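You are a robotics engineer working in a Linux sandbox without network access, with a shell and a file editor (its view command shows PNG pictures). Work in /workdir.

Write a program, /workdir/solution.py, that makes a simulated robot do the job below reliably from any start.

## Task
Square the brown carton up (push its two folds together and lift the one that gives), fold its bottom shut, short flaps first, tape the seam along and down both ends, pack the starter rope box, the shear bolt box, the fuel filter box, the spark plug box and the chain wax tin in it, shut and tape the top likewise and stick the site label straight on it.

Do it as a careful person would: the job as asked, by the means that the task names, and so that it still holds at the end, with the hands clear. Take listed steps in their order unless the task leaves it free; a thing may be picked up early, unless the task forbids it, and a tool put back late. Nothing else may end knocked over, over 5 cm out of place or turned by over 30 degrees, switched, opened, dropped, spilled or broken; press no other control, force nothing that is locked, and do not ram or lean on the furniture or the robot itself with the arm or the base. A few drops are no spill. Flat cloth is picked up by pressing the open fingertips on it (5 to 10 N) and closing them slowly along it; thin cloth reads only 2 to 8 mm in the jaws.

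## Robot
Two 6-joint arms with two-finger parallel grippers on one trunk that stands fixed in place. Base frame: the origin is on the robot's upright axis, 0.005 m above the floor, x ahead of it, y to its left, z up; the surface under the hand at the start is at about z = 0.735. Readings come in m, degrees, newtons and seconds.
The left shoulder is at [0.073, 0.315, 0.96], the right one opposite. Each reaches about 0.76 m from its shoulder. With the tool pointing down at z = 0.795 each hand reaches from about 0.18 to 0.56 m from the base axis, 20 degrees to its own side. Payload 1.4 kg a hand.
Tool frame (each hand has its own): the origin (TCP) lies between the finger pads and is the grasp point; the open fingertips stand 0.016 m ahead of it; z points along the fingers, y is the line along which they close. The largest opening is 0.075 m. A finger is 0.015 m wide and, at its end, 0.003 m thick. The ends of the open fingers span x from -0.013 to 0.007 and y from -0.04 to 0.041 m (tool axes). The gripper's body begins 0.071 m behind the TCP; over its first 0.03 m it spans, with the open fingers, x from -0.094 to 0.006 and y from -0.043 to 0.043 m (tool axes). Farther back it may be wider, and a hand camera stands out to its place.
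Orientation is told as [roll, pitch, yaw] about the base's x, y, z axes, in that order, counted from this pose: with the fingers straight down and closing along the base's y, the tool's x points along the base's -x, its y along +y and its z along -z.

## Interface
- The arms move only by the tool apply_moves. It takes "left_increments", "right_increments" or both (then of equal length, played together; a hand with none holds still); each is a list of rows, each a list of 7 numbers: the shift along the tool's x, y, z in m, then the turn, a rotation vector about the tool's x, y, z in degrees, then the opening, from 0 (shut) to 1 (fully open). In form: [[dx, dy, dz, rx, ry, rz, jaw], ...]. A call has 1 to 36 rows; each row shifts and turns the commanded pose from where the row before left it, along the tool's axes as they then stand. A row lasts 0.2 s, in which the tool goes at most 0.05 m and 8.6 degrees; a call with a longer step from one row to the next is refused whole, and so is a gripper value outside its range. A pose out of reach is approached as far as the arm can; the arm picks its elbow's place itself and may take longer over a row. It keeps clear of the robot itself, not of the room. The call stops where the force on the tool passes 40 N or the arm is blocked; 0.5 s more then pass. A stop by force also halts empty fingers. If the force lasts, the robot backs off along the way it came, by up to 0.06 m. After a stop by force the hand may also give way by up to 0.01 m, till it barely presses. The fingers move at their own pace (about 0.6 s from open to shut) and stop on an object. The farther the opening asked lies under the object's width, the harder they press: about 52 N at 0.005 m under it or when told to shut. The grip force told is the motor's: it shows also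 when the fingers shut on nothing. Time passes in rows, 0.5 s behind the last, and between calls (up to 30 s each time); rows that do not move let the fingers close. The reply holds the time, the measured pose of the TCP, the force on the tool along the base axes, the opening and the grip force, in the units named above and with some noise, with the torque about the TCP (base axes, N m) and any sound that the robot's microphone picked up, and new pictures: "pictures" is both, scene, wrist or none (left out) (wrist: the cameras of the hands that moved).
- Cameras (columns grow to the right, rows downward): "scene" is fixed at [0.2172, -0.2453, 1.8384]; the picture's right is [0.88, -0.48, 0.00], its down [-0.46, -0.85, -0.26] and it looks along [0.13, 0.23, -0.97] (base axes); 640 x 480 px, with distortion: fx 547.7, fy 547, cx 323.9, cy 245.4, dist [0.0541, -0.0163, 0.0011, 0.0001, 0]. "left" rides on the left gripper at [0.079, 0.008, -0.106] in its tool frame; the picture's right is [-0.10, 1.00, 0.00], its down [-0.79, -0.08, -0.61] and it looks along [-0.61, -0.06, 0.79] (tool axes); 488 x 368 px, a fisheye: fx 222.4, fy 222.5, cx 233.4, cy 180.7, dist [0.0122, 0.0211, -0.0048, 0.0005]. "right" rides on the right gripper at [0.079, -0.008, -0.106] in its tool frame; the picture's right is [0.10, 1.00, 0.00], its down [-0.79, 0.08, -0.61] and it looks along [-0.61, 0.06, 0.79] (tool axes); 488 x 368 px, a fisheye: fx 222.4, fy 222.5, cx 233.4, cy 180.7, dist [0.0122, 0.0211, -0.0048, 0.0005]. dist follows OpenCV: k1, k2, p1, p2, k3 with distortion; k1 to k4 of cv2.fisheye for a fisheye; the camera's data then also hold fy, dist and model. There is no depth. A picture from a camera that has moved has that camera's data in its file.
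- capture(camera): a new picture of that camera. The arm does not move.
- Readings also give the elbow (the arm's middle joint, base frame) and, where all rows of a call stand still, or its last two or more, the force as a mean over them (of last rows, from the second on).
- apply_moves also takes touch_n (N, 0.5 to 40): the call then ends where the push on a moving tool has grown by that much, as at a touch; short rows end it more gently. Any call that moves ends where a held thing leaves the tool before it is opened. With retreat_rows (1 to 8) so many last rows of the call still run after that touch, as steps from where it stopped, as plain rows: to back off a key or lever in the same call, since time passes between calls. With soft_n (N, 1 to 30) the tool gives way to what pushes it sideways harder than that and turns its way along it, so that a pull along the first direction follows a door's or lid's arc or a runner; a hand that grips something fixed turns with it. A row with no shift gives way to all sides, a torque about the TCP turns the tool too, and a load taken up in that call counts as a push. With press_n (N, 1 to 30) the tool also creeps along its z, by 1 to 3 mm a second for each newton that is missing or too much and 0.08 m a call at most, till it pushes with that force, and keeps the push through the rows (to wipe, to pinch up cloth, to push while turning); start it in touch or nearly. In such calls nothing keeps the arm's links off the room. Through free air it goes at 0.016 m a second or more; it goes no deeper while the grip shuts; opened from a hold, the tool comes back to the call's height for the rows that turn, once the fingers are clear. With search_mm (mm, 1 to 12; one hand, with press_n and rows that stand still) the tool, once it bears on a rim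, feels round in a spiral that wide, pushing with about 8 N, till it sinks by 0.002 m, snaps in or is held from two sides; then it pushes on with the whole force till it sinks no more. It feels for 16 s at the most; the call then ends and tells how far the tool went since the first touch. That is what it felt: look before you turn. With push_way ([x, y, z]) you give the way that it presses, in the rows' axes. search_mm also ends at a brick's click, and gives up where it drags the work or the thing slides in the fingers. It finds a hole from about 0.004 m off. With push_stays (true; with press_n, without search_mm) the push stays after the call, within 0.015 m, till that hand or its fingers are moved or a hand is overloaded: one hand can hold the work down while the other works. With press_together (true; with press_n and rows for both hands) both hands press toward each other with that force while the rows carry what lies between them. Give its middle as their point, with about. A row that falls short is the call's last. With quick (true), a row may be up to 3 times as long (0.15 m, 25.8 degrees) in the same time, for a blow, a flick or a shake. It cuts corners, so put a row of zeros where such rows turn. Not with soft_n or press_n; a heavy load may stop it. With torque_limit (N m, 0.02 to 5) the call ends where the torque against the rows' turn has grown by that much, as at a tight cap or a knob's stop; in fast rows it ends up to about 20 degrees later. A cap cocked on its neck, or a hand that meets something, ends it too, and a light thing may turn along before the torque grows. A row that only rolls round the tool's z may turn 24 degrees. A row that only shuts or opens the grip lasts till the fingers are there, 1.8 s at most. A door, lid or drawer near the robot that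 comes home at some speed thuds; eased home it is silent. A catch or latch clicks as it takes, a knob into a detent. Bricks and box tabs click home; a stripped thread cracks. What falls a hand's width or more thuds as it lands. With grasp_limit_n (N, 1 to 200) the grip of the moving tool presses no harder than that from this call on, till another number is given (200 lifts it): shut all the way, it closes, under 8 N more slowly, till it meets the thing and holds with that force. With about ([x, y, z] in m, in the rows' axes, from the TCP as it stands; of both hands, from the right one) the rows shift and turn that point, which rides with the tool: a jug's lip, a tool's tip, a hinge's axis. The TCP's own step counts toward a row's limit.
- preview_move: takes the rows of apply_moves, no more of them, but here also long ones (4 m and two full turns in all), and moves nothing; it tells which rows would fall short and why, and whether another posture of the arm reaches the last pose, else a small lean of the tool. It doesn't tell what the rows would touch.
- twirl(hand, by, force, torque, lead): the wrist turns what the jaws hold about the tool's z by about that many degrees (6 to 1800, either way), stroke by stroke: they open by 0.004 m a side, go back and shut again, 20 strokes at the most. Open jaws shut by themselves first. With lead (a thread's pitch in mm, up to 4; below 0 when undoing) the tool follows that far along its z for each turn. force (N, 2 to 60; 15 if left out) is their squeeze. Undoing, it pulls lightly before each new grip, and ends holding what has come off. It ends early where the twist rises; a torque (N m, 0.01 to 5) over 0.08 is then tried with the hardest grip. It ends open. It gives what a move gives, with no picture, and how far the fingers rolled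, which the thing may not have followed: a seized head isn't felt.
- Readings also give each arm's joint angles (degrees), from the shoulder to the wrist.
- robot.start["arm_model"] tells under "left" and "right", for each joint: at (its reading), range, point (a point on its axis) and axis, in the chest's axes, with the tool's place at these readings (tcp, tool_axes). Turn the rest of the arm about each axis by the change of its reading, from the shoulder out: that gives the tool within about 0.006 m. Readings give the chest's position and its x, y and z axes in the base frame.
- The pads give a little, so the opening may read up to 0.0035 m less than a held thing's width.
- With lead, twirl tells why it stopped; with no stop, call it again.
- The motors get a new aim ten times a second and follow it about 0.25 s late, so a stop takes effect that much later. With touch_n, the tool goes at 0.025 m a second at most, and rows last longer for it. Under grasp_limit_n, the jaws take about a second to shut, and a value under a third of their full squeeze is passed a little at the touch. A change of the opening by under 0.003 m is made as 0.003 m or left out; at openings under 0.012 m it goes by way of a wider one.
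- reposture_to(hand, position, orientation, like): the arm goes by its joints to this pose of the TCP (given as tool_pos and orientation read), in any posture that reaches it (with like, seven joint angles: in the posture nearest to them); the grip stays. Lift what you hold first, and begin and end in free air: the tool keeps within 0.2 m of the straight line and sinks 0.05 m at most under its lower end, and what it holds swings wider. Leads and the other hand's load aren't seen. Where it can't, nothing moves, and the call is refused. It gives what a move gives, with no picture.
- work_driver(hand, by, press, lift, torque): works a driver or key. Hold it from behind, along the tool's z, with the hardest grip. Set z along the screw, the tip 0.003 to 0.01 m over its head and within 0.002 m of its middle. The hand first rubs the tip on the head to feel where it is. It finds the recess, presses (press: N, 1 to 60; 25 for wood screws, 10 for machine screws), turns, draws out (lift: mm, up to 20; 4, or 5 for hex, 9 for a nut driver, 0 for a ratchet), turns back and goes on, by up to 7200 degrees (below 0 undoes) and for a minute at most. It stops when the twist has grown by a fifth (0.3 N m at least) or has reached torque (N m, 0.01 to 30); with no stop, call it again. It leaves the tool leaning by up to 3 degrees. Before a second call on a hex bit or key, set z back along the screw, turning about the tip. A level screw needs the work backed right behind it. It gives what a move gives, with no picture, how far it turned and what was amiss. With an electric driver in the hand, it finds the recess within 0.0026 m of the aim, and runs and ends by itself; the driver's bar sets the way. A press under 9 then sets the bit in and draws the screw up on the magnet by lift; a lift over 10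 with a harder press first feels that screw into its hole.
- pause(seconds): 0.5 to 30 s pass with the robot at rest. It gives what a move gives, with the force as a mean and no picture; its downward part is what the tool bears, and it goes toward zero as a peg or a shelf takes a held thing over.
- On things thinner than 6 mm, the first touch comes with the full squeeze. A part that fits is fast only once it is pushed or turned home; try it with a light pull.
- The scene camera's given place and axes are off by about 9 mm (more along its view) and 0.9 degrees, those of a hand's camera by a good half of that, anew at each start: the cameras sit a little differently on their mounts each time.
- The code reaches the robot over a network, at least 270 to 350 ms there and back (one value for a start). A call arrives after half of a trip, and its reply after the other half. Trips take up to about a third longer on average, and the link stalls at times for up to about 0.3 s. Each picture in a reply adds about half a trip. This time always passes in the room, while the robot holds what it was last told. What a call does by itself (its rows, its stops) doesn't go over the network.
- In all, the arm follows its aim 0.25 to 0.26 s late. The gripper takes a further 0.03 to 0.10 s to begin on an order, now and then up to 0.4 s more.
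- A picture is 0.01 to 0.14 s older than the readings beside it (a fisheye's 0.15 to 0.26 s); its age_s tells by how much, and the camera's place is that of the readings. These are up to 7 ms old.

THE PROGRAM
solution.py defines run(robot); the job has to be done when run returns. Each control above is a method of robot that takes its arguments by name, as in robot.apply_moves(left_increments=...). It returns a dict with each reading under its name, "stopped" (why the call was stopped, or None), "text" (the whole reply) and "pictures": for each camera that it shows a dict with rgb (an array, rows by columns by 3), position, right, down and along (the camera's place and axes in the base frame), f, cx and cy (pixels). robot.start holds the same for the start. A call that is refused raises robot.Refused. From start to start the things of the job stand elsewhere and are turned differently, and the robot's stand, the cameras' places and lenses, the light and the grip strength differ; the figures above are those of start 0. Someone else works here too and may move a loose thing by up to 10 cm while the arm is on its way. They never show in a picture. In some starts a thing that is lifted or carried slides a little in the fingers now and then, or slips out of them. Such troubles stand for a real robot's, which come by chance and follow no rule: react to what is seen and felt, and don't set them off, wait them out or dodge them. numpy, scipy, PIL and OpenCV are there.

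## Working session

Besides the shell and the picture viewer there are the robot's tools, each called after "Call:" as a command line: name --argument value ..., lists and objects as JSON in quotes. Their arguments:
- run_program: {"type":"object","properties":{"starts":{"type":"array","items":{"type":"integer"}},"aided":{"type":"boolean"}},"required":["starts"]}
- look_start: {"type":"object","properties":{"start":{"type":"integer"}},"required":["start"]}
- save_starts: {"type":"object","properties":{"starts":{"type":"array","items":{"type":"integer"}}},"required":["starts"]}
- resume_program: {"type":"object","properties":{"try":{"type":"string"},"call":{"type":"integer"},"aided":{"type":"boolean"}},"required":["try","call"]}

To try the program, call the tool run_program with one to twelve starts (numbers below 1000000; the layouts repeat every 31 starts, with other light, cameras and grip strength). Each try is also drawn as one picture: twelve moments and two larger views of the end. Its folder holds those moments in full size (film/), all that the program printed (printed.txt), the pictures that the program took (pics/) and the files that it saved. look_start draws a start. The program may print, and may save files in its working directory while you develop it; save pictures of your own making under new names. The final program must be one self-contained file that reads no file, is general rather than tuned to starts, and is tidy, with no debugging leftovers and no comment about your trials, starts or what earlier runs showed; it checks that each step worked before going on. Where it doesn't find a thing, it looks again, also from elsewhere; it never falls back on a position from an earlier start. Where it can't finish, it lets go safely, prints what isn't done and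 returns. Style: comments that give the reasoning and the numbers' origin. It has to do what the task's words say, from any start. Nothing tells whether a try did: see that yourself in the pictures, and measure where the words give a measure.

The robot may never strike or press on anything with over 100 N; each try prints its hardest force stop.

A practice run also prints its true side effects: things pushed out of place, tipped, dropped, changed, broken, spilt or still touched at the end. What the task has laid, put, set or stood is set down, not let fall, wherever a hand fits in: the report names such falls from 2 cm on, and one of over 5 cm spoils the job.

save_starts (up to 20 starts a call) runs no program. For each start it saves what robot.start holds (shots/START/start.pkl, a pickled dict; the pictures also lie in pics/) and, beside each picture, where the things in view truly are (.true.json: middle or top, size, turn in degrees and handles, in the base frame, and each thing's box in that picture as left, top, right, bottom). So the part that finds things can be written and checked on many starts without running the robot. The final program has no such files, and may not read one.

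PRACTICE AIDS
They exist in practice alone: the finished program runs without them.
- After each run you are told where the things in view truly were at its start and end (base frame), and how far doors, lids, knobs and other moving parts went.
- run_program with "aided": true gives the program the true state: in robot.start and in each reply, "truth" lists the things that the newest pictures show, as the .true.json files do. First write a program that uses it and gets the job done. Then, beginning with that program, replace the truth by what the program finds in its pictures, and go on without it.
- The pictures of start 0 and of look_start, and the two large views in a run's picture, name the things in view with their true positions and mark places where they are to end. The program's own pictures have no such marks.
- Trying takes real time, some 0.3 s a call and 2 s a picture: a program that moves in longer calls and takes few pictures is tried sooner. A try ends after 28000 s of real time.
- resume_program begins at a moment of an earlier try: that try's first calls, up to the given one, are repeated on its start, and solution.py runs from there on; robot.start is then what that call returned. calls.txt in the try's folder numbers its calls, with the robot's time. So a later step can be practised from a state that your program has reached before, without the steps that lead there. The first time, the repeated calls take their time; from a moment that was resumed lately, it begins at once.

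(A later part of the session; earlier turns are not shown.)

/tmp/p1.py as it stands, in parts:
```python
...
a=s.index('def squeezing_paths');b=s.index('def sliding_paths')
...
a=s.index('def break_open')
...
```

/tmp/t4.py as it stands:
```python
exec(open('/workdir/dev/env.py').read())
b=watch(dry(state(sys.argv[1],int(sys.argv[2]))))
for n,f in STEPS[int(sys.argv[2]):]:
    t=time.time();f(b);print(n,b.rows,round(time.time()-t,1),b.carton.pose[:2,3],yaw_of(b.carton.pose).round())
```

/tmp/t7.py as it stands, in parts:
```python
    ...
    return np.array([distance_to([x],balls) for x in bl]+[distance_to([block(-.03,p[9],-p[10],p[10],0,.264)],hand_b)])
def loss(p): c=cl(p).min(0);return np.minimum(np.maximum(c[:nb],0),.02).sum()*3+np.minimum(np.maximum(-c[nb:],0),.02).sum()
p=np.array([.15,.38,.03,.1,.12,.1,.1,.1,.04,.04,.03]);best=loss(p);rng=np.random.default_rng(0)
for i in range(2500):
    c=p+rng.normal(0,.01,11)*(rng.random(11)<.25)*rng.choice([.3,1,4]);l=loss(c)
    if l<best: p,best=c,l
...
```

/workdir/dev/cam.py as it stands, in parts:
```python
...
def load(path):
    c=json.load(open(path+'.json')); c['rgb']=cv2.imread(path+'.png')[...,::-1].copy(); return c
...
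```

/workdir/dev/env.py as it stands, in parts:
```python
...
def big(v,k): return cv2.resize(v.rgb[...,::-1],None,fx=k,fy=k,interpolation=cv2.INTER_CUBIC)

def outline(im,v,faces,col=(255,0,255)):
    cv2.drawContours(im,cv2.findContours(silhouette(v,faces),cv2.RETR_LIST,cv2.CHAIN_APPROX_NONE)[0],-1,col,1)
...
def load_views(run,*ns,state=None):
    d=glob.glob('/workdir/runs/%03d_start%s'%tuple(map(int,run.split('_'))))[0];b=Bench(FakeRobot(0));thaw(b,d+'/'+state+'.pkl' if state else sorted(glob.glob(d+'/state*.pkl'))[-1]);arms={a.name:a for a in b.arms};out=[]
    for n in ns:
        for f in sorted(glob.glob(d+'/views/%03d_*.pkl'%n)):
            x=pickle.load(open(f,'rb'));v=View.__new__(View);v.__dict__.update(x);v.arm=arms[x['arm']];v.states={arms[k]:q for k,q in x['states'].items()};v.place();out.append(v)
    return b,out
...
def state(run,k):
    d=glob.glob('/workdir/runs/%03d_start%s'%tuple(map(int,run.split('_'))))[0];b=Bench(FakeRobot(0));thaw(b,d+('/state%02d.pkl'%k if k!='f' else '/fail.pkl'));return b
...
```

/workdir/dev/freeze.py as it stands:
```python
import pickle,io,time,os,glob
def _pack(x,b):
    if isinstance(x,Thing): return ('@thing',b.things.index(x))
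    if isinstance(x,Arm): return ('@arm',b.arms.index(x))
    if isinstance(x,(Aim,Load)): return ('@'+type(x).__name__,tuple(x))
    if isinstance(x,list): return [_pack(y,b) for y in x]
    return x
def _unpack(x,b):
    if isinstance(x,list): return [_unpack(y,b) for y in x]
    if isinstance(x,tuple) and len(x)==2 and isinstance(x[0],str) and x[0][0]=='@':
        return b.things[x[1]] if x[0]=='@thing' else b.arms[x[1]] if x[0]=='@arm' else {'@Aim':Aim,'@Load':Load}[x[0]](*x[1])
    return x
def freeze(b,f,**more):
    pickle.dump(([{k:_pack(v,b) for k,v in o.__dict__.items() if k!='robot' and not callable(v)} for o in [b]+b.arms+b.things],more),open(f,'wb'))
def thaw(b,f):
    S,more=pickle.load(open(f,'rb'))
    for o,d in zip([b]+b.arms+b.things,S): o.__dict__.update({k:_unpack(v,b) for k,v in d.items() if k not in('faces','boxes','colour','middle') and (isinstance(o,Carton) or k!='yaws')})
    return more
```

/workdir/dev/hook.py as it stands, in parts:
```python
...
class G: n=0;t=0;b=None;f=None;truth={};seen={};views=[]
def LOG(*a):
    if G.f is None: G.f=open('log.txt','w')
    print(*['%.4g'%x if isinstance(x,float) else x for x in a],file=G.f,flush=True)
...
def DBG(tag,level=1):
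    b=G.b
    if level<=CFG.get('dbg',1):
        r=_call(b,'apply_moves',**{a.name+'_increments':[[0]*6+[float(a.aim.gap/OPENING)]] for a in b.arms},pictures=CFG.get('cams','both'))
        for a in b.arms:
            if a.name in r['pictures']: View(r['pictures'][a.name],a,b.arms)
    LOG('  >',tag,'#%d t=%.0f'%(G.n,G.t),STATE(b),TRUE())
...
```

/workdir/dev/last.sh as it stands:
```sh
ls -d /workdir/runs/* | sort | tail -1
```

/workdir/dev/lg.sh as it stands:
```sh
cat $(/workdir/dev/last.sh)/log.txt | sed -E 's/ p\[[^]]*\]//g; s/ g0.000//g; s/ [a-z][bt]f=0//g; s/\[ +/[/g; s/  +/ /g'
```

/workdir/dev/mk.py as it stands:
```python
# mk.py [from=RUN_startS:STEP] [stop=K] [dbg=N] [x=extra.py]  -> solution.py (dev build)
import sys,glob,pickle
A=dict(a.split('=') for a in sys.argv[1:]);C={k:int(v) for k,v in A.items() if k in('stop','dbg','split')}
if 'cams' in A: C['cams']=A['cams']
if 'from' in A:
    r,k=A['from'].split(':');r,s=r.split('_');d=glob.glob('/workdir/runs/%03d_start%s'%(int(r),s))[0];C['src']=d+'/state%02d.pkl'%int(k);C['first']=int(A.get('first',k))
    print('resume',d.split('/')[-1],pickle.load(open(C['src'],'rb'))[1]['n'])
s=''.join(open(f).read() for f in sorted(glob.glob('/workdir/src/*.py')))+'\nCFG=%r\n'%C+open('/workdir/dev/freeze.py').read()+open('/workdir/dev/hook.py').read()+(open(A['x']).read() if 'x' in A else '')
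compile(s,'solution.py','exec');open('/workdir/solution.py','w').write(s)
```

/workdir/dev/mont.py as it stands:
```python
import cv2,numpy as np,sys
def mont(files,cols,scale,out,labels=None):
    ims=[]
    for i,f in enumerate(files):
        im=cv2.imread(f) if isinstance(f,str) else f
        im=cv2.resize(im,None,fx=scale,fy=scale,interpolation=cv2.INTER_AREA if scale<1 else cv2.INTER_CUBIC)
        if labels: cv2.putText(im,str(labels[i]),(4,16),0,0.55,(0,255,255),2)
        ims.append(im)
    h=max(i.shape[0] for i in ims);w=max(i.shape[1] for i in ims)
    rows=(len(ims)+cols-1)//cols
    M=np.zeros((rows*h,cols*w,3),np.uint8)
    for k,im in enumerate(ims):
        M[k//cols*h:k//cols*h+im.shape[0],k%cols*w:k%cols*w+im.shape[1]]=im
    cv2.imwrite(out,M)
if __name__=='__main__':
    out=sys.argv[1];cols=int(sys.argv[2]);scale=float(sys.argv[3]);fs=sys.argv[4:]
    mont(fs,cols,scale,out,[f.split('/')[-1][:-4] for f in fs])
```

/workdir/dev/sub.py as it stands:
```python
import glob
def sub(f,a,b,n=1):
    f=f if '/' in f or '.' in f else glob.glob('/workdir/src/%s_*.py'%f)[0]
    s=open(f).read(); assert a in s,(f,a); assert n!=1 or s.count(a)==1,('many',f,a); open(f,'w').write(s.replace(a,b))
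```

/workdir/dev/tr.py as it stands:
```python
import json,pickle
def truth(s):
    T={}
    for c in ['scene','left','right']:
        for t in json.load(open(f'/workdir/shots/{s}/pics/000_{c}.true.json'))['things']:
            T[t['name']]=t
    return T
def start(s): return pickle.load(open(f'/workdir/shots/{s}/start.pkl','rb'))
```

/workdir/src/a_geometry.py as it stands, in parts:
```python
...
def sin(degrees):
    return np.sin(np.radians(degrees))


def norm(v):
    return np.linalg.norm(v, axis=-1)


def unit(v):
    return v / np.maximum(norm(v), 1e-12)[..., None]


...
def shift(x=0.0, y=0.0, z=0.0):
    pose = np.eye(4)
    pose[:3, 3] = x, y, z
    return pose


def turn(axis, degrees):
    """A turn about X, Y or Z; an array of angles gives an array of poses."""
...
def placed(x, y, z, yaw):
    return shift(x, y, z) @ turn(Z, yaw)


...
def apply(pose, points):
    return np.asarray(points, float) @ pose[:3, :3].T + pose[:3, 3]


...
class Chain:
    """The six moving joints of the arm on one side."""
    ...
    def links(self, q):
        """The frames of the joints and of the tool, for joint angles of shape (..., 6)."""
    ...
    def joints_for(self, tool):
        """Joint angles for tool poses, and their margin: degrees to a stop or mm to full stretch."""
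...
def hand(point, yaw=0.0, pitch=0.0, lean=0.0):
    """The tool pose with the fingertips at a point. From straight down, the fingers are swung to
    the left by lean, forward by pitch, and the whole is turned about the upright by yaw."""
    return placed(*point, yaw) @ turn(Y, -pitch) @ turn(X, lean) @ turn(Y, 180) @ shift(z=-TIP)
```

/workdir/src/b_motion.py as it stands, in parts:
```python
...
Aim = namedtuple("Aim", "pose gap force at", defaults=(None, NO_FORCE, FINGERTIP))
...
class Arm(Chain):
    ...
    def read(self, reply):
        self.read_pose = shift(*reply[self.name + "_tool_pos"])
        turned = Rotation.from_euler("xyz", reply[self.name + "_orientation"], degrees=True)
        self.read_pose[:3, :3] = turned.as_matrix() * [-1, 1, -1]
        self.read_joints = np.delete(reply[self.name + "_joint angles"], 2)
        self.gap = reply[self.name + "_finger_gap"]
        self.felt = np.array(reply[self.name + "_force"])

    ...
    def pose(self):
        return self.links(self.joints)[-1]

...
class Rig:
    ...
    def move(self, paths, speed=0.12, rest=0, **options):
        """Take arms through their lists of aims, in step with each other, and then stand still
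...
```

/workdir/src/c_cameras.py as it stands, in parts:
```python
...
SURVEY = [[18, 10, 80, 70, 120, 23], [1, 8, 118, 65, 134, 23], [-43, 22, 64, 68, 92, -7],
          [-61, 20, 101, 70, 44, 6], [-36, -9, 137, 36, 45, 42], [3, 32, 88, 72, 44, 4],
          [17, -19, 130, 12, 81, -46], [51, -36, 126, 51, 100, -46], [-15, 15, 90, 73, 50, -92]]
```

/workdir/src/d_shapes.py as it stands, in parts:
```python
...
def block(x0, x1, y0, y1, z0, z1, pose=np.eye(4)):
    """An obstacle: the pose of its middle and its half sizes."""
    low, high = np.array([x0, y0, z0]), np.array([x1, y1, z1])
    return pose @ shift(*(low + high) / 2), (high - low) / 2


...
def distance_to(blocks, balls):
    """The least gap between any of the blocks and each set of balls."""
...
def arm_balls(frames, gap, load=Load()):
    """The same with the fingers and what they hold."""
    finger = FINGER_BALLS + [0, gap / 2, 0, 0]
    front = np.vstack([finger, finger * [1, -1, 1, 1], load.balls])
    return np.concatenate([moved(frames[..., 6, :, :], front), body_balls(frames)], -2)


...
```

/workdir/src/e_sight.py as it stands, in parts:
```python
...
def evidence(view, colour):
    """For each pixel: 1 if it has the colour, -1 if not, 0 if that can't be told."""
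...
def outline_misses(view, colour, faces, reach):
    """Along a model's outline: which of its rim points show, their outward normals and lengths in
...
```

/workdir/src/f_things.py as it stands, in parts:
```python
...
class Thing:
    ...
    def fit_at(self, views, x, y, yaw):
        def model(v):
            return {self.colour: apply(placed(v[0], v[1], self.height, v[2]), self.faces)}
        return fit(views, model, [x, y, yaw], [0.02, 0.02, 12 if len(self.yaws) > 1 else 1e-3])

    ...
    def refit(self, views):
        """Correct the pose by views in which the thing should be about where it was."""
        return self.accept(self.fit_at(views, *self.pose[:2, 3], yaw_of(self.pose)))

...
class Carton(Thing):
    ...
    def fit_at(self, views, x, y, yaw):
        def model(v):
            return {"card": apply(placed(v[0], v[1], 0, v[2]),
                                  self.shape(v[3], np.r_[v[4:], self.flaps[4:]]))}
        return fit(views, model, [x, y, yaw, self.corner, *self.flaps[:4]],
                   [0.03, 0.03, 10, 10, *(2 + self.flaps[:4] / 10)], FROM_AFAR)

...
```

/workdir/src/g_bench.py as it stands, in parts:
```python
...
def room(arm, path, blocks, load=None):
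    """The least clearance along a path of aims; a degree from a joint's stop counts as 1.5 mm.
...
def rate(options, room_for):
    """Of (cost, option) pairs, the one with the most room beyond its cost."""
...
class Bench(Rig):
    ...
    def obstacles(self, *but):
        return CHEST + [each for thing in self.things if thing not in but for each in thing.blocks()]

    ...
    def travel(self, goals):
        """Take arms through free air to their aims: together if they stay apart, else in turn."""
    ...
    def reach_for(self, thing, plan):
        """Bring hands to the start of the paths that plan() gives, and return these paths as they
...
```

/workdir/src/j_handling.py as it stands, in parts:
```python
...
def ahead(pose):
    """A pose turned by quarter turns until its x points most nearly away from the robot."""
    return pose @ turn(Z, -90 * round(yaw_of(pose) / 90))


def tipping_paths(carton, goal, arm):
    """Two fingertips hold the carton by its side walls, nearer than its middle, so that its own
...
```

```bash
cd /workdir && sed -i 's/np.maximum(c\[:nb\],0)/np.maximum(c[:nb]+.003,0)/; s/np.maximum(-c\[nb:\],0)/np.maximum(.003-c[nb:],0)/; s/;l=loss(c)/;c=np.clip(c,[.1,.3,0,.07,.04,.04,0,.08,.02,.01,.01],[.2,.45,.06,.15,.2,.2,1,.14,.07,.06,.06]);l=loss(c)/' /tmp/t7.py && python3 /tmp/t7.py
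```

```text
[0.168 0.448 0.047 0.107 0.067 0.04  0.151 0.113 0.034 0.012 0.014] 2.4112273266668
[0.069 0.056 0.04  0.027 0.026 0.025 0.022 0.021 0.021 0.02  0.02  0.019] [-0.023 -0.023 -0.021 -0.019 -0.018 -0.018 -0.018 -0.017 -0.017 -0.016 -0.015 -0.015] [72  5 32]
[ 98.  20.  90.  54. 163.  75.] [0.102 0.069 0.228 0.243] [0.011 0.056 0.445] [0.151 0.112 0.284]
[111. -20. 132.  55. 160. 102.] [0.097 0.056 0.142 0.155] [-0.004 -0.132  0.43 ] [ 0.113 -0.039  0.266]
[ 97.   6. 124.  13. 141.  85.] [0.069 0.04  0.196 0.242] [ 0.025 -0.028  0.372] [0.11  0.11  0.201]
[ 43.  -2. 135.  69. 107.  80.] [0.027 0.083 0.054 0.084] [ 0.229 -0.142  0.36 ] [ 0.161 -0.214  0.135]
[-68. -37. 154.  49.  63. -71.] [0.026 0.308 0.04  0.064] [ 0.1   -0.4    0.371] [ 0.151 -0.421  0.133]
[ 62. -23. 147.  44.  97.  72.] [0.025 0.087 0.084 0.107] [ 0.132 -0.163  0.377] [ 0.131 -0.118  0.136]
```

```bash
cd /workdir && python3 - <<'E'
import sys;sys.path.insert(0,'/workdir/dev')
from sub import sub
sub('d','CHEST = [block(-0.15, 0.12, -0.38, 0.38, 0.125, 0.19), block(-0.12, 0.08, -0.09, 0.09, -0.7, 1)]','''# The robot's beam, mast and shoulders, with the distance that it keeps from them.
CHEST = [block(-0.15, 0.17, -0.43, 0.43, 0.03, 0.115), block(-0.12, 0.1, -0.07, 0.07, -0.7, 1),
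         block(0, 0.13, 0.24, 0.36, 0, 0.28), block(0, 0.13, -0.36, -0.24, 0, 0.28)]''')
E
cat > /tmp/t7.py <<'E'
exec(open('/workdir/dev/env.py').read())
B,F=pickle.load(open('/tmp/BF.pkl','rb'));a=Chain(-1,.74)
f=a.links(B);c=distance_to(CHEST,arm_balls(f,0))
for i in np.argsort(-c)[:14]: print(B[i].round(),c[i].round(3),f[i,3,:3,3],f[i,4,:3,3],f[i,6,:3,3],apply(f[i,6],[.086,0,-.115]))
print(distance_to(CHEST,arm_balls(a.links(SURVEY),0)))
b=state('47_6',3);p=next(tipping_paths(b.carton,placed(.38,-.1,0,-5),b.right))[1]
f=a.links(a.joints_for(np.array([x.pose for x in p]))[0]);print(distance_to(CHEST,arm_balls(f,0)),apply(f[3,6],[.086,0,-.115]))
E
python3 /tmp/t7.py
```

```text
[ 62. -23. 147.  44.  97.  72.] 0.003 [ 0.132 -0.163  0.377] [ 0.139 -0.149  0.305] [ 0.131 -0.118  0.136] [ 0.024 -0.118  0.233]
[ 43.  -2. 135.  69. 107.  80.] 0.003 [ 0.229 -0.142  0.36 ] [ 0.209 -0.161  0.292] [ 0.161 -0.214  0.135] [ 0.096 -0.118  0.221]
[ -57.   18.  122.   82.   72. -105.] 0.001 [ 0.227 -0.557  0.323] [ 0.2   -0.515  0.268] [ 0.152 -0.421  0.132] [ 0.095 -0.545  0.18 ]
[ 67.  23. 102.  52.  82.   1.] 0.001 [0.199 0.03  0.374] [0.201 0.035 0.3  ] [0.166 0.015 0.133] [ 0.142 -0.077  0.241]
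[-68. -37. 154.  49.  63. -71.] 0.0 [ 0.1   -0.4    0.371] [ 0.106 -0.415  0.299] [ 0.151 -0.421  0.133] [ 0.019 -0.428  0.19 ]
[-47.  30. 122.  61.  82. -74.] -0.002 [ 0.279 -0.532  0.259] [ 0.251 -0.502  0.198] [ 0.167 -0.439  0.062] [ 0.12  -0.533  0.16 ]
[ 77. -12. 151.  23. 127.  69.] -0.003 [ 0.099 -0.134  0.332] [ 0.104 -0.112  0.262] [ 0.178 -0.096  0.107] [ 0.038 -0.106  0.138]
[ 41. -21. 164.  -1.  72.  29.] -0.004 [ 0.151 -0.222  0.306] [ 0.185 -0.193  0.248] [ 0.186 -0.098  0.104] [ 0.082 -0.182  0.155]
[ 71.  20. 116.  24.  92.   6.] -0.004 [0.166 0.006 0.331] [0.174 0.029 0.261] [0.181 0.042 0.09 ] [ 0.13  -0.066  0.169]
[ 57.  31. 149. -74.  52.  -2.] -0.004 [ 0.176 -0.117  0.201] [ 0.214 -0.058  0.18 ] [0.189 0.093 0.101] [ 0.192 -0.038  0.043]
[-42. -13. 153.  45.  51. -53.] -0.005 [ 0.182 -0.409  0.326] [ 0.176 -0.404  0.252] [ 0.197 -0.318  0.105] [ 0.078 -0.381  0.155]
[-57. -16. 145.  56.  64. -63.] -0.006 [ 0.157 -0.447  0.366] [ 0.153 -0.442  0.292] [ 0.165 -0.392  0.128] [ 0.048 -0.431  0.201]
[ 61.  -3. 142.  20.  94.  44.] -0.006 [ 0.162 -0.112  0.338] [ 0.175 -0.089  0.269] [ 0.174 -0.054  0.101] [ 0.067 -0.106  0.182]
[ 46. -22. 155.  16.  61. -21.] -0.007 [ 0.156 -0.199  0.341] [ 0.183 -0.171  0.278] [ 0.166 -0.094  0.125] [ 0.147 -0.232  0.157]
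[0.158 0.049 0.181 0.1   0.069 0.156 0.141 0.078 0.192]
[ 0.004 -0.027 -0.027 -0.027 -0.017  0.018  0.012  0.019  0.031  0.049  0.091  0.113  0.147  0.147  0.144  0.144] [ 0.169 -0.409  0.052]
```

```bash
cd /workdir && python3 - <<'E'
import sys;sys.path.insert(0,'/workdir/dev')
from sub import sub
sub('j','for first, lean in itertools.product((60, 70, 80), (45, 38, 55)):','for first, lean in itertools.product(range(30, 81, 10), (45, 38, 55, 65)):')
sub('j','yield (first - 60) / 5000 + abs(lean - 45) / 4000, [','yield abs(first - 50) / 1e4 + abs(lean - 45) / 4000, [')
sub('j','first - min(angle, 75)','first - angle * 0.75')
E
cat > /tmp/t7.py <<'E'
exec(open('/workdir/dev/env.py').read())
b=state('47_6',3)
for a in b.arms: print(np.array([room(a,p,b.obstacles(b.carton)) for c,p in tipping_paths(b.carton,placed(.38,-.1,0,-5),a)]).reshape(-1,4).T)
E
python3 /tmp/t7.py; python3 /tmp/t4.py 46_6 3
```

```text
[[-1.    -1.     0.001  0.004  0.008 -1.   ]
 [-1.    -1.    -0.008 -0.006  0.    -1.   ]
 [-1.    -1.     0.016  0.02   0.004 -1.   ]
 [-1.     0.01   0.029  0.012 -0.003 -1.   ]]
[[-1.    -1.    -1.    -0.027 -0.022 -1.   ]
 [-1.    -1.    -1.    -0.037 -0.031 -0.029]
 [-1.    -1.    -1.    -0.013 -1.    -1.   ]
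 [-1.    -1.    -1.    -1.    -1.    -1.   ]]Traceback (most recent call last):
  File "/tmp/t4.py", line 4, in <module>
    t=time.time();f(b);print(n,b.rows,round(time.time()-t,1),b.carton.pose[:2,3],yaw_of(b.carton.pose).round())
                  ~^^^
  File "/workdir/src/z_run.py", line 8, in <lambda>
    ("tip", lambda b: tip_over(b, placed(.38, -.1, 0, -5))),
                      ~~~~~~~~^^^^^^^^^^^^^^^^^^^^^^^^^^^^
  File "/workdir/src/j_handling.py", line 34, in tip_over
    bench.move(bench.both_reach_for(lambda arm: tipping_paths(carton, goal, arm), "tip the carton"),
               ~~~~~~~~~~~~~~~~~~~~^^^^^^^^^^^^^^^^^^^^^^^^^^^^^^^^^^^^^^^^^^^^^^^^^^^^^^^^^^^^^^^^
  File "/workdir/src/g_bench.py", line 218, in both_reach_for
    return self.reach_for(self.carton, lambda: {
           ~~~~~~~~~~~~~~^^^^^^^^^^^^^^^^^^^^^^^
        arm: choose_path(arm, options(arm), self.obstacles(self.carton), what) for arm in self.arms})
        ^^^^^^^^^^^^^^^^^^^^^^^^^^^^^^^^^^^^^^^^^^^^^^^^^^^^^^^^^^^^^^^^^^^^^^^^^^^^^^^^^^^^^^^^^^^^^
  File "/workdir/src/g_bench.py", line 207, in reach_for
    paths, before = plan(), thing.pose
                    ~~~~^^
  File "/workdir/src/g_bench.py", line 219, in <lambda>
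    arm: choose_path(arm, options(arm), self.obstacles(self.carton), what) for arm in self.arms})
         ~~~~~~~~~~~^^^^^^^^^^^^^^^^^^^^^^^^^^^^^^^^^^^^^^^^^^^^^^^^^^^^^^
  File "/workdir/src/g_bench.py", line 41, in choose_path
    return choose(options, lambda path: room(arm, path, blocks, load), what)
  File "/workdir/src/g_bench.py", line 36, in choose
    raise Failed(f"there is no room to {what}")
Failed: there is no room to tip the carton
```

```bash
cd /workdir && cat > /tmp/t7.py <<'E'
exec(open('/workdir/dev/env.py').read())
b=state('47_6',3);a=b.right
P=list(tipping_paths(b.carton,placed(.38,-.1,0,-5),a))
for i in (4,12):
    q,m=a.joints_for(np.array([x.pose for x in P[i][1]]));print(np.c_[q,m][[0,2,6,9,10,12,15]].round().astype(int).tolist())
E
python3 /tmp/t7.py
```

```text
[[-46, 13, 121, 59, 35, -65, 29], [-37, 15, 139, 27, 34, -50, 32], [-24, 6, 123, 55, 43, -28, 33], [-9, 14, 110, 67, 46, -6, 21], [-7, 24, 99, 74, 46, -3, 14], [-7, 49, 75, 87, 46, -2, 1], [-15, 50, 64, 102, 51, -11, -14]]
[[-52, 11, 130, 56, 23, -85, 21], [-43, 13, 150, 12, 22, -62, 20], [-28, -7, 138, 38, 35, -33, 33], [-10, -2, 124, 50, 44, -7, 38], [-8, 8, 114, 55, 45, -4, 33], [-7, 32, 94, 65, 46, -3, 23], [-16, 34, 82, 83, 48, -15, 5]]
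```

```bash
cd /workdir && python3 - <<'E'
import sys;sys.path.insert(0,'/workdir/dev')
from sub import sub
sub('j','for first, lean in itertools.product(range(30, 81, 10), (45, 38, 55, 65)):','for first, last, lean in itertools.product((60, 45, 30, 15), (-15, 0, 15), (45, 38, 55)):')
sub('j','yield abs(first - 50) / 1e4 + abs(lean - 45) / 4000, [','yield (75 + last - first) / 1e4 + abs(lean - 45) / 4000, [')
sub('j','''            return Aim(edge @ hand(tip, 0, first - angle * 0.75, -arm.side * lean), 0,''','''            pitch = np.interp(angle, [0, 80], [first, last + 300 * out])
            return Aim(edge @ hand(tip, 0, pitch, -arm.side * lean), 0,''')
E
cat > /tmp/t7.py <<'E'
exec(open('/workdir/dev/env.py').read())
b=state('47_6',3)
for a in b.arms: print((np.array([room(a,p,b.obstacles(b.carton)) for c,p in tipping_paths(b.carton,placed(.38,-.1,0,-5),a)]).reshape(4,9)*1e3).round())
E
python3 /tmp/t7.py; python3 /tmp/t4.py 46_6 3;python3 dev/mk.py from=46_6:3 split=3
```

```text
[[ 4. -6. 20.  4. -6. 20.  4. -6. 20.]
 [ 1. -7. 15.  1. -7. 15.  1. -7. 15.]
 [ 7.  3. 16.  7.  3. 16.  7.  3. 16.]
 [31. 28. 28. 31. 34. 28. 31. 34. 28.]]
[[-27. -37. -13. -27. -37. -13. -27. -37. -13.]
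 [-30. -39. -19. -30. -39. -19. -30. -39. -19.]
 [-24. -14. -17. -24. -14. -17. -24. -14. -17.]
 [  9.  18.  -2.   9.  18.  -2.   9.  18.  -2.]]
tip 88 0.6 [ 0.38 -0.1 ] -95.0
   arms apart [301 221 181 160 119  79  54  38  18  12  12  17  12  12  26  49 144 241]
short 164 0.2 [ 0.38 -0.1 ] -95.0
turn 242 0.2 [ 0.38 -0.12] -170.0
   arms apart [222 142 102  82  61  41  22  11  11  13  15  11  11  14  11  68 202]
long 317 0.2 [ 0.38 -0.12] -170.0
resume 046_start6 71
```

Call:
resume_program --try "046_start6" --call 71 --aided true

```text
start 6: the program ran to its end; ended at 253 s after 35 calls; force stops 0; side effects: none; picture: runs/049_start6/film.png
truly, at the start (base frame, m): brown carton middle [0.339, -0.128, 0.748], turned -89.0 degrees; starter rope box middle [0.447, 0.28, 0.758], turned 78.0 degrees; brown carton inside top [0.294, -0.128, 0.825], turned -89.0 degrees; shear bolt box middle [0.419, 0.166, 0.761], turned -9.0 degrees; fuel filter box middle [0.389, 0.079, 0.765], turned -55.0 degrees; spark plug box middle [0.301, 0.1, 0.759], turned -90.0 degrees; chain wax tin middle [0.166, -0.647, 0.764], turned -74.0 degrees; site label middle [0.542, -0.002, 0.821], turned -105.0 degrees; brown carton back wall middle [0.341, -0.277, 0.757], turned to 178.0 degrees (shut 90.0, open 0.0); brown carton back top flap middle [0.429, -0.276, 0.757], turned to 0.0 degrees (shut 90.0, open 0.0); brown carton back bottom flap middle [0.252, -0.278, 0.757], turned to 0.0 degrees (shut 90.0, open 0.0); brown carton front top flap middle [0.428, -0.127, 0.748], turned to 0.0 degrees (shut 90.0, open 0.0); brown carton left wall middle [0.339, -0.092, 0.754], turned to 2.0 degrees (shut 90.0, open 0.0); brown carton front bottom flap middle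 [0.25, -0.129, 0.748], turned to 0.0 degrees (shut 90.0, open 0.0); brown carton left top flap middle [0.423, -0.092, 0.754], turned to 0.0 degrees (shut 90.0, open 0.0); brown carton left bottom flap middle [0.254, -0.093, 0.754], turned to 0.0 degrees (shut 90.0, open 0.0)
truly, at the end (base frame, m): brown carton middle [0.344, -0.135, 0.748], turned -97.0 degrees; starter rope box middle [0.447, 0.28, 0.758], turned 78.0 degrees; brown carton inside top [0.3, -0.13, 0.825], turned -97.0 degrees; shear bolt box middle [0.419, 0.166, 0.761], turned -9.0 degrees; fuel filter box middle [0.41, 0.371, 0.765], turned 12.0 degrees; spark plug box middle [0.531, 0.137, 0.759], turned -18.0 degrees; chain wax tin middle [0.166, -0.647, 0.764], turned -74.0 degrees; site label middle [0.542, -0.002, 0.821], turned -105.0 degrees; brown carton right bottom flap middle [0.244, -0.259, 0.821], turned to -0.1 degrees (shut 90.0, open 0.0); brown carton back bottom flap middle [0.251, -0.169, 0.895], turned to 0.0 degrees (shut 90.0, open 0.0); brown carton right wall middle [0.328, -0.269, 0.821], turned to 72.5 degrees (shut 90.0, open 0.0); brown carton back wall middle [0.339, -0.18, 0.895], turned to 107.5 degrees (shut 90.0, open 0.0); brown carton right top flap middle [0.413, -0.279, 0.821], turned to -0.1 degrees (shut 90.0, open 0.0); brown carton back top flap middle [0.427, -0.19, 0.895], turned to -0.0 degrees (shut 90.0, open 0.0); red tape gun middle [0.303, -0.524, 0.775], turned -7.0 degrees; brown carton front bottom flap middle [0.256, -0.125, 0.749], turned to 0.8 degrees (shut 90.0, open 0.0)
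truly, parts that move: brown carton back wall turns from 90 (shut) to 0 (open) degrees: 178 at the start, 95.3 to 178 on the way, 107.5 at the end; brown carton back top flap turns from 90 (shut) to 0 (open) degrees: 0 at the start, -0.1 to 0 on the way, -0 at the end; brown carton back bottom flap turns from 90 (shut) to 0 (open) degrees: 0 at the start, 0 to 0 on the way, 0 at the end; brown carton front top flap turns from 90 (shut) to 0 (open) degrees: 0 at the start, 0 to 1.1 on the way, 1.1 at the end; brown carton left wall turns from 90 (shut) to 0 (open) degrees: 2 at the start, 2 to 84.7 on the way, 72.5 at the end; brown carton front bottom flap turns from 90 (shut) to 0 (open) degrees: 0 at the start, 0 to 1.1 on the way, 0.8 at the end; brown carton left top flap turns from 90 (shut) to 0 (open) degrees: 0 at the start, -0.1 to 0 on the way, -0.1 at the end; brown carton left bottom flap turns from 90 (shut) to 0 (open) degrees: 0 at the start, -1.2 to 0 on the way, -1.2 at the end
FAIL the carton is nowhere to be seen
```

```bash
cd /workdir && dev/lg.sh
```

```text
== 3 tip #71 t=0
 fit #73 carton [0.338 -0.213] [-95 84 -1 -2 2 1] m0.75 1398 d[1 0 0] lw=84 brown=[0.344, -0.206] -94
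 > 3/16 #75 t=183 |l e[1 0 1] 0d F[-1 2 2] g0 |r e[-1 0 -1] 0d F[1 -1 0] g0 lw=84 brown=[0.345, -0.206] -94
 > 6/16 #77 t=187 |l e[-6 -15 20] 5d F[0 0 -2] g0 |r e[-5 16 7] 4d F[1 0 -2] g0 lw=73 brown=[0.344, -0.135] -97
 > 9/16 #79 t=191 |l e[-4 -11 11] 4d F[-4 0 0] g0 |r e[-1 15 9] 4d F[-2 0 -1] g0 lw=73
 > 12/16 #81 t=195 |l e[-5 -11 10] 3d F[-3 1 0] g0 |r e[0 17 9] 4d F[-3 0 0] g0 lw=73
 > 15/16 #83 t=199 |l e[-1 0 -3] 0d F[3 -1 0] g0 |r e[-1 1 -1] 0d F[2 0 1] g0 lw=72
 > 16/16 #85 t=202 |l e[-2 -1 -1] 1d F[2 0 0] g0 |r e[-4 3 -1] 1d F[1 0 -1] g0 lw=72
 fit #87 carton NO [0.373 -0.144] [-97 80 -1 -2 2 1] m0.08 1324 d[-7 -44 -2] lw=72 brown=[0.344, -0.135] -97
 fit #87 carton NO [0.277 -0.211] [-98 102 -1 -2 5 1] m0.25 1612 d[-103 -111 -3] lw=72 brown=[0.344, -0.135] -97
 fit #89 carton NO [0.327 -0.126] [-117 103 -1 -1 1 1] m0.17 1466 d[-53 -26 -22] lw=72 brown=[0.344, -0.135] -97
 fit #89 carton NO [0.289 -0.152] [-96 88 -1 -3 0 1] m0.15 1528 d[-91 -52 -1] lw=72 brown=[0.344, -0.135] -97
 fit #105 carton NO [0.362 -0.135] [-101 94 -1 0 1 1] m0.13 3262 d[-18 -35 -6] brown=[0.344, -0.135] -97
 fit #105 carton NO [0.285 -0.171] [-94 87 -2 2 5 1] m0.32 3045 d[-95 -71 1] brown=[0.344, -0.135] -97
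 FAILED #105 the carton is nowhere to be seen
find:1195 <- tip_over:1593 <- <lambda>:1681 <- run:1776
 > fail #106 t=252 |l e[0 -1 -1] 0d F[1 1 1] g0 |r e[0 1 1] 0d F[2 -1 1] g0 brown=[0.344, -0.135] -97
```

```bash
cd /workdir && python3 dev/vw.py 49_6 75,77 0 lrs 380
```

```text
(no output)
```

View /workdir/v/a.png

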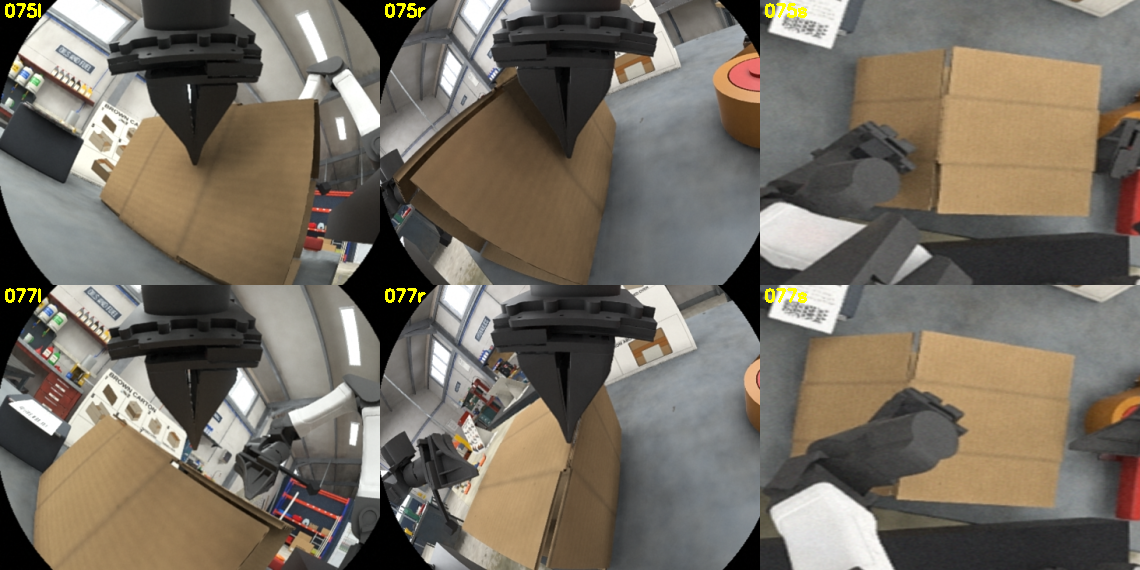

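```bash
cd /workdir && cat > dev/x_grip.py <<'E'
def WZ(): return [(n[0],t['centre']) for n,t in G.seen.items() if n in('left wall','right wall')]
def extra(b):
    c=b.carton
    for lean,pitch,force in ((58,15,5),(45,15,9),(45,15,5),(58,15,3)):
        def P(arm):
            f=ahead(c.pose)
            def at(z,F,out=0): return Aim(f@hand([0,arm.side*(.116+out),.079+z],0,pitch,-arm.side*lean),0,-arm.side*F*f[:3,1])
            return [at(.03,0,.04),at(0,0,.02),at(0,0),at(0,force),at(.025,force),at(0,force),at(0,0),at(0,0,.03)]
        paths=b.reach_for(c,lambda:{a:P(a) for a in b.arms})
        for i,j in ((0,4),(4,5),(5,9)):
            b.move({a:p[i:j] for a,p in paths.items()},speed=.06)
            if j<9: DBG((lean,force,j),2);LOG(WZ())
E
python3 dev/mk.py from=46_6:3 stop=3 x=dev/x_grip.py
```

```text
resume 046_start6 71
```

Call:
resume_program --try "046_start6" --call 71 --aided true

```text
start 6: the program ran to its end; ended at 231 s after 26 calls; force stops 0; side effects: none; picture: runs/050_start6/film.png
truly, at the start (base frame, m): brown carton middle [0.339, -0.128, 0.748], turned -89.0 degrees; starter rope box middle [0.447, 0.28, 0.758], turned 78.0 degrees; brown carton inside top [0.294, -0.128, 0.825], turned -89.0 degrees; shear bolt box middle [0.419, 0.166, 0.761], turned -9.0 degrees; fuel filter box middle [0.389, 0.079, 0.765], turned -55.0 degrees; spark plug box middle [0.301, 0.1, 0.759], turned -90.0 degrees; chain wax tin middle [0.166, -0.647, 0.764], turned -74.0 degrees; site label middle [0.542, -0.002, 0.821], turned -105.0 degrees; brown carton back wall middle [0.341, -0.277, 0.757], turned to 178.0 degrees (shut 90.0, open 0.0); brown carton back top flap middle [0.429, -0.276, 0.757], turned to 0.0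 degrees (shut 90.0, open 0.0); brown carton back bottom flap middle [0.252, -0.278, 0.757], turned to 0.0 degrees (shut 90.0, open 0.0); brown carton front top flap middle [0.428, -0.127, 0.748], turned to 0.0 degrees (shut 90.0, open 0.0); brown carton left wall middle [0.339, -0.092, 0.754], turned to 2.0 degrees (shut 90.0, open 0.0); brown carton front bottom flap middle [0.25, -0.129, 0.748], turned to 0.0 degrees (shut 90.0, open 0.0); brown carton left top flap middle [0.423, -0.092, 0.754], turned to 0.0 degrees (shut 90.0, open 0.0); brown carton left bottom flap middle [0.254, -0.093, 0.754], turned to 0.0 degrees (shut 90.0, open 0.0)
truly, at the end (base frame, m): brown carton middle [0.343, -0.137, 0.748], turned -88.0 degrees; starter rope box middle [0.447, 0.28, 0.758], turned 78.0 degrees; shear bolt box middle [0.419, 0.166, 0.761], turned -9.0 degrees; fuel filter box middle [0.41, 0.371, 0.765], turned 12.0 degrees; spark plug box middle [0.531, 0.137, 0.759], turned -18.0 degrees; chain wax tin middle [0.166, -0.647, 0.764], turned -74.0 degrees; site label middle [0.542, -0.002, 0.821], turned -105.0 degrees; brown carton right wall middle [0.349, -0.289, 0.812], turned to 57.4 degrees (shut 90.0, open 0.0); brown carton left wall middle [0.34, -0.066, 0.814], turned to 57.4 degrees (shut 90.0, open 0.0); brown carton left bottom flap middle [0.255, -0.069, 0.815], turned to -1.1 degrees (shut 90.0, open 0.0); brown carton right bottom flap middle [0.264, -0.292, 0.812], turned to -0.1 degrees (shut 90.0, open 0.0); brown carton right top flap middle [0.434, -0.285, 0.812], turned to -0.1 degrees (shut 90.0, open 0.0); brown carton left top flap middle [0.424, -0.062, 0.814], turned to -0.1 degrees (shut 90.0, open 0.0); brown carton back wall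 middle [0.346, -0.217, 0.878], turned to 122.6 degrees (shut 90.0, open 0.0); brown carton back bottom flap middle [0.257, -0.221, 0.878], turned to -0.0 degrees (shut 90.0, open 0.0); brown carton back top flap middle [0.435, -0.214, 0.878], turned to -0.1 degrees (shut 90.0, open 0.0)
truly, parts that move: brown carton back wall turns from 90 (shut) to 0 (open) degrees: 178 at the start, 95.3 to 178 on the way, 122.6 at the end; brown carton back top flap turns from 90 (shut) to 0 (open) degrees: 0 at the start, -0.1 to 0 on the way, -0.1 at the end; brown carton back bottom flap turns from 90 (shut) to 0 (open) degrees: 0 at the start, 0 to 0 on the way, -0 at the end; brown carton front top flap turns from 90 (shut) to 0 (open) degrees: 0 at the start, 0 to 0 on the way, 0 at the end; brown carton left wall turns from 90 (shut) to 0 (open) degrees: 2 at the start, 2 to 84.7 on the way, 57.4 at the end; brown carton front bottom flap turns from 90 (shut) to 0 (open) degrees: 0 at the start, 0 to 1.1 on the way, 1.1 at the end; brown carton left top flap turns from 90 (shut) to 0 (open) degrees: 0 at the start, -0.1 to 0 on the way, -0.1 at the end; brown carton left bottom flap turns from 90 (shut) to 0 (open) degrees: 0 at the start, -1.2 to 0 on the way, -1.1 at the end
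FAIL the carton is not where the hands expect it
```

```bash
cd /workdir && dev/lg.sh
```

```text
 fit #73 carton [0.338 -0.218] [-93 80 -2 -2 -1 0] m0.57 1280 d[1 -5 1] lw=84 brown=[0.344, -0.206] -94
 > (58, 5, 4) #74 t=183 |l e[0 -1 5] 1d F[0 6 -1] g0 |r e[-2 3 -1] 1d F[2 -7 1] g0 lw=82 brown=[0.345, -0.206] -94
[('r', [0.337, -0.328, 0.824]), ('l', [0.352, -0.105, 0.825])]
 > (58, 5, 5) #75 t=185 |l e[0 -7 9] 3d F[0 2 0] g0 |r e[-1 5 2] 2d F[1 -4 -2] g0 lw=66 brown=[0.345, -0.194] -93
[('r', [0.339, -0.323, 0.853]), ('l', [0.349, -0.102, 0.823])]
 fit #78 carton [0.337 -0.208] [-91 59 0 -2 1 -1] m0.63 1248 d[-1 10 2] lw=59 brown=[0.344, -0.171] -92
 > (45, 9, 4) #79 t=194 |l e[0 0 3] 1d F[-2 11 -1] g0 |r e[-2 1 -1] 1d F[-1 -9 1] g0 lw=65 brown=[0.344, -0.171] -92
[('l', [0.347, -0.091, 0.82]), ('r', [0.34, -0.314, 0.817])]
 > (45, 9, 5) #80 t=196 |l e[-5 -6 1] 2d F[0 6 -4] g0 |r e[-1 8 4] 2d F[0 -5 -2] g0 lw=54 brown=[0.34, -0.162] -90
[('r', [0.341, -0.308, 0.851]), ('l', [0.34, -0.086, 0.824])]
 fit #83 carton [0.337 -0.189] [-90 54 0 -2 1 -3] m0.68 1294 d[1 19 2] lw=54 brown=[0.344, -0.147] -90
 fit #85 carton [0.337 -0.189] [-90 54 0 -2 1 -4] m0.67 1267 d[0 0 0] lw=54 brown=[0.344, -0.147] -90
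 > (45, 5, 4) #86 t=208 |l e[1 -1 5] 1d F[1 4 -2] g0 |r e[-3 2 -1] 2d F[1 -7 -1] g0 lw=63 brown=[0.344, -0.149] -90
[('l', [0.343, -0.07, 0.818]), ('r', [0.344, -0.294, 0.816])]
 > (45, 5, 5) #87 t=209 |l e[5 -12 16] 5d F[0 3 -1] g0 |r e[-4 8 1] 3d F[0 -3 -3] g0 lw=59 brown=[0.342, -0.147] -90
[('r', [0.344, -0.289, 0.844]), ('l', [0.342, -0.067, 0.819])]
 fit #90 carton NO [0.337 -0.172] [-87 60 0 -2 1 -4] m0.55 1361 d[0 17 2] lw=57 brown=[0.343, -0.137] -88
 fit #90 carton NO [0.337 -0.172] [-87 60 0 -2 1 -4] m0.55 1361 d[0 17 2] lw=57 brown=[0.343, -0.137] -88
 fit #90 carton [0.338 -0.175] [-88 57 0 -2 1 -4] m0.61 1247 d[1 14 2] lw=57 brown=[0.343, -0.137] -88
 fit #92 carton NO [0.34 -0.175] [-88 57 -1 -2 1 -4] m0.54 1326 d[1 0 0] lw=57 brown=[0.343, -0.137] -88
 fit #92 carton NO [0.34 -0.175] [-88 57 -1 -2 1 -4] m0.54 1326 d[1 0 0] lw=57 brown=[0.343, -0.137] -88
 fit #92 carton [0.338 -0.175] [-88 57 -1 -2 1 -5] m0.59 1328 d[0 0 0] lw=57 brown=[0.343, -0.137] -88
 fit #94 carton NO [0.338 -0.175] [-88 58 0 -2 0 -5] m0.44 1254 d[0 0 0] lw=57 brown=[0.343, -0.137] -88
 fit #94 carton NO [0.338 -0.175] [-88 58 0 -2 0 -5] m0.44 1254 d[0 0 0] lw=57 brown=[0.343, -0.137] -88
 fit #94 carton [0.338 -0.176] [-88 57 0 -1 1 -5] m0.64 1249 d[0 -1 0] lw=57 brown=[0.343, -0.137] -88
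 fit #96 carton NO [0.34 -0.172] [-88 60 -1 3 1 -5] m0.34 1247 d[2 3 0] lw=57 brown=[0.343, -0.137] -88
 fit #96 carton NO [0.34 -0.172] [-88 60 -1 3 1 -5] m0.34 1247 d[2 3 0] lw=57 brown=[0.343, -0.137] -88
 fit #96 carton [0.339 -0.176] [-87 57 0 -1 1 -5] m0.63 1313 d[1 0 0] lw=57 brown=[0.343, -0.137] -88
 FAILED #96 the carton is not where the hands expect it
reach_for:1208 <- extra:1791 <- run:1778
 > fail #97 t=231 |l e[-1 1 -2] 0d F[-1 0 0] g0 |r e[1 0 -1] 0d F[-1 2 1] g0 lw=57 brown=[0.343, -0.137] -88
```

```bash
cd /workdir && python3 - <<'E'
import sys;sys.path.insert(0,'/workdir/dev')
from sub import sub
sub('j','(-15, 0, 15), (45, 38, 55)):','(-30, -15, 0, 15), (56, 64)):')
sub('j','abs(lean - 45) / 4000','abs(lean - 56) / 4000')
sub('j','''            return Aim(edge @ hand(tip, 0, pitch, -arm.side * lean), 0,''','''            return Aim(edge @ shift(*tip) @ turn(Y, -pitch) @ hand([0, 0, 0], -arm.side * 90, lean), 0,''')
sub('dev/x_grip.py',"f@hand([0,arm.side*(.116+out),.079+z],0,pitch,-arm.side*lean)","f@shift(0,arm.side*(.118+out),.075+z)@turn(Y,-pitch)@hand([0,0,0],-arm.side*90,lean)")
sub('dev/x_grip.py',"((58,15,5),(45,15,9),(45,15,5),(58,15,3))","((60,0,4),(54,0,4),(54,0,2.5),(48,0,4))")
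E
sed -i 's/reshape(4,9)/reshape(4,8)/' /tmp/t7.py; python3 /tmp/t7.py; python3 dev/mk.py from=46_6:3 stop=3 x=dev/x_grip.py
cat > /tmp/t8.py <<'E'
exec(open('/workdir/dev/env.py').read())
b,vs=load_views('50_6',73,96,state='state03');ims=[]
for i in (0,2):
    if i: b.carton.corner=57;b.carton.pose=placed(.338,-.175,0,-88)
    b.carton.refit(vs[i:i+2])
    for v in vs[i:i+2]:
        im=big(v,1);e=evidence(v,'card');im[e>0]=im[e>0]//2+(0,100,0);outline(im,v,apply(b.carton.pose,b.carton.faces));ims.append(im[::-1,::-1].copy())
mont(ims,4,.8,'v/a.png',list('abcd'))
E
python3 /tmp/t8.py
```

```text
[[ 6.  0.  6.  0.  6.  0.  6.  0.]
 [27. 27. 39. 27. 39. 27. 39. 27.]
 [27. 30. 46. 36. 54. 41. 54. 42.]
 [27. 30. 46. 36. 54. 40. 60. 40.]]
[[-1000. -1000. -1000. -1000. -1000. -1000. -1000. -1000.]
 [-1000. -1000. -1000. -1000. -1000. -1000. -1000. -1000.]
 [-1000. -1000. -1000. -1000. -1000. -1000. -1000. -1000.]
 [-1000. -1000. -1000. -1000. -1000. -1000. -1000. -1000.]]
resume 046_start6 71
```

View /workdir/v/a.png

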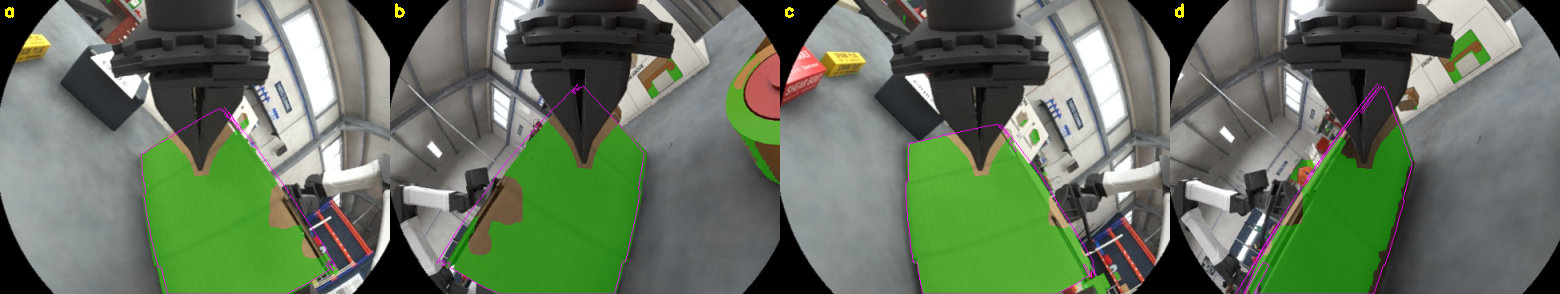

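```bash
cd /workdir && cat > /tmp/t7b.py <<'E'
exec(open('/workdir/dev/env.py').read())
b=state('47_6',3);a=b.right
P=list(tipping_paths(b.carton,placed(.38,-.1,0,-5),a))
for i in (2,10,18,26):
    q,m=a.joints_for(np.array([x.pose for x in P[i][1]]));print(np.c_[q,m][[0,2,6,12,15]].round().astype(int).tolist())
E
python3 /tmp/t7b.py
```

```text
[[-57, 23, 131, 78, 28, 151, -33], [-48, 30, 144, 44, 22, 166, -48], [-30, -5, 139, 58, 29, -140, -22], [-7, 29, 97, 73, 35, -93, 15], [-18, 18, 101, 77, 36, -112, 6]]
[[-53, 18, 127, 77, 33, 174, -56], [-44, 22, 142, 45, 28, -172, -54], [-28, -2, 133, 63, 33, -133, -15], [-7, 29, 97, 73, 35, -93, 15], [-18, 18, 101, 77, 36, -112, 6]]
[[-48, 17, 120, 80, 38, -168, -50], [-39, 20, 136, 51, 34, -155, -37], [-26, 3, 127, 69, 35, -128, -10], [-7, 29, 97, 73, 35, -93, 15], [-18, 18, 101, 77, 36, -112, 6]]
[[-43, 21, 112, 84, 43, -153, -35], [-35, 23, 128, 59, 39, -142, -24], [-24, 9, 120, 75, 38, -123, -5], [-7, 29, 97, 73, 35, -93, 15], [-18, 18, 101, 77, 36, -112, 6]]
```

```bash
cd /workdir && python3 - <<'E'
import sys;sys.path.insert(0,'/workdir/dev')
from sub import sub
sub('e','''                # About every 20 pixels of outline count as one measurement good to a pixel.
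                weights = np.nan_to_num(lengths / 20 / (1 + (2.5 * misses / reach) ** 2))
''','''                # About every 20 pixels of outline count as one measurement good to a pixel; close
                # by, where a pixel is under a millimetre, that is the unit instead.
                size = np.maximum(0.001 * view.focal[0] / norm(points[0, shows] - view.pose[:3, 3]), 1)
                lengths = lengths / size
                weights = np.nan_to_num(lengths / 20 / (size ** 2 + (2.5 * misses / reach) ** 2))
''')
sub('e','lengths[np.abs(misses) <= 2]','lengths[np.abs(misses) <= 2 * size]')
sub('e','outline_misses(view, colour, faces, reach)\n                pixels','outline_misses(view, colour, faces, max(reach, 6))\n                pixels')
E
cat > dev/x_mu.py <<'E'
def extra(b):
    a=b.left;p=np.array([.35,.075,0.002]);b.carton.corner=84
    for lean in (0,12,24,36,48):
        row=[]
        for pitch in (-35,-20,0,20,35,48):
            def path(yaw,s):
                H=lambda z:placed(*p+z*Z,yaw)@turn(X,s*lean)@hand([0,0,0],0,pitch)
                return [Aim(H(.04),0),Aim(H(.007*abs(sin(pitch))),0)]
            P=rate([(abs(y+30)/1e5,path(y,s)) for y in range(-150,100,15) for s in (1,-1)],lambda P:room(a,P,b.obstacles())).option
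            if not P: row.append('  --');continue
            b.travel({a:P[0]});d=P[1].pose[:3,2]*[1,1,0];d=unit(np.cross(d,Z)) if norm(d)>.1 else X
            b.move({a:[P[1],P[1]._replace(force=-8*Z)]},speed=.05);t=a.tip
            b.move({a:[P[1]._replace(force=-8*Z+7*d)]},speed=.05,rest=2);row.append('%4.0f'%((a.tip-t)@d*1e3))
            b.move({a:[P[1]._replace(force=-2*Z),P[0]]})
        LOG(lean,*row)
E
python3 dev/mk.py from=46_6:3 stop=3 x=dev/x_mu.py
cat > /tmp/t8.py <<'E'
exec(open('/workdir/dev/env.py').read())
b,vs=load_views('50_6',73,96,state='state03');c=b.carton
print(c.fit_at(vs[:2],.338,-.213,-94)[:3]);c.corner=57;print(c.fit_at(vs[2:],.338,-.175,-88)[:3])
E
python3 /tmp/t8.py
```

```text
resume 046_start6 71
(array([  0.339,  -0.217, -93.296,  80.964,  -2.157,  -1.59 ,  -0.315,  -0.495]), np.float64(0.6517162702621887), np.float64(1191.7600723432402))
(array([  0.339,  -0.173, -87.438,  59.529,  -1.324,  -0.996,   0.595,   0.102]), np.float64(0.564274869208033), np.float64(1291.6093520022296))
```

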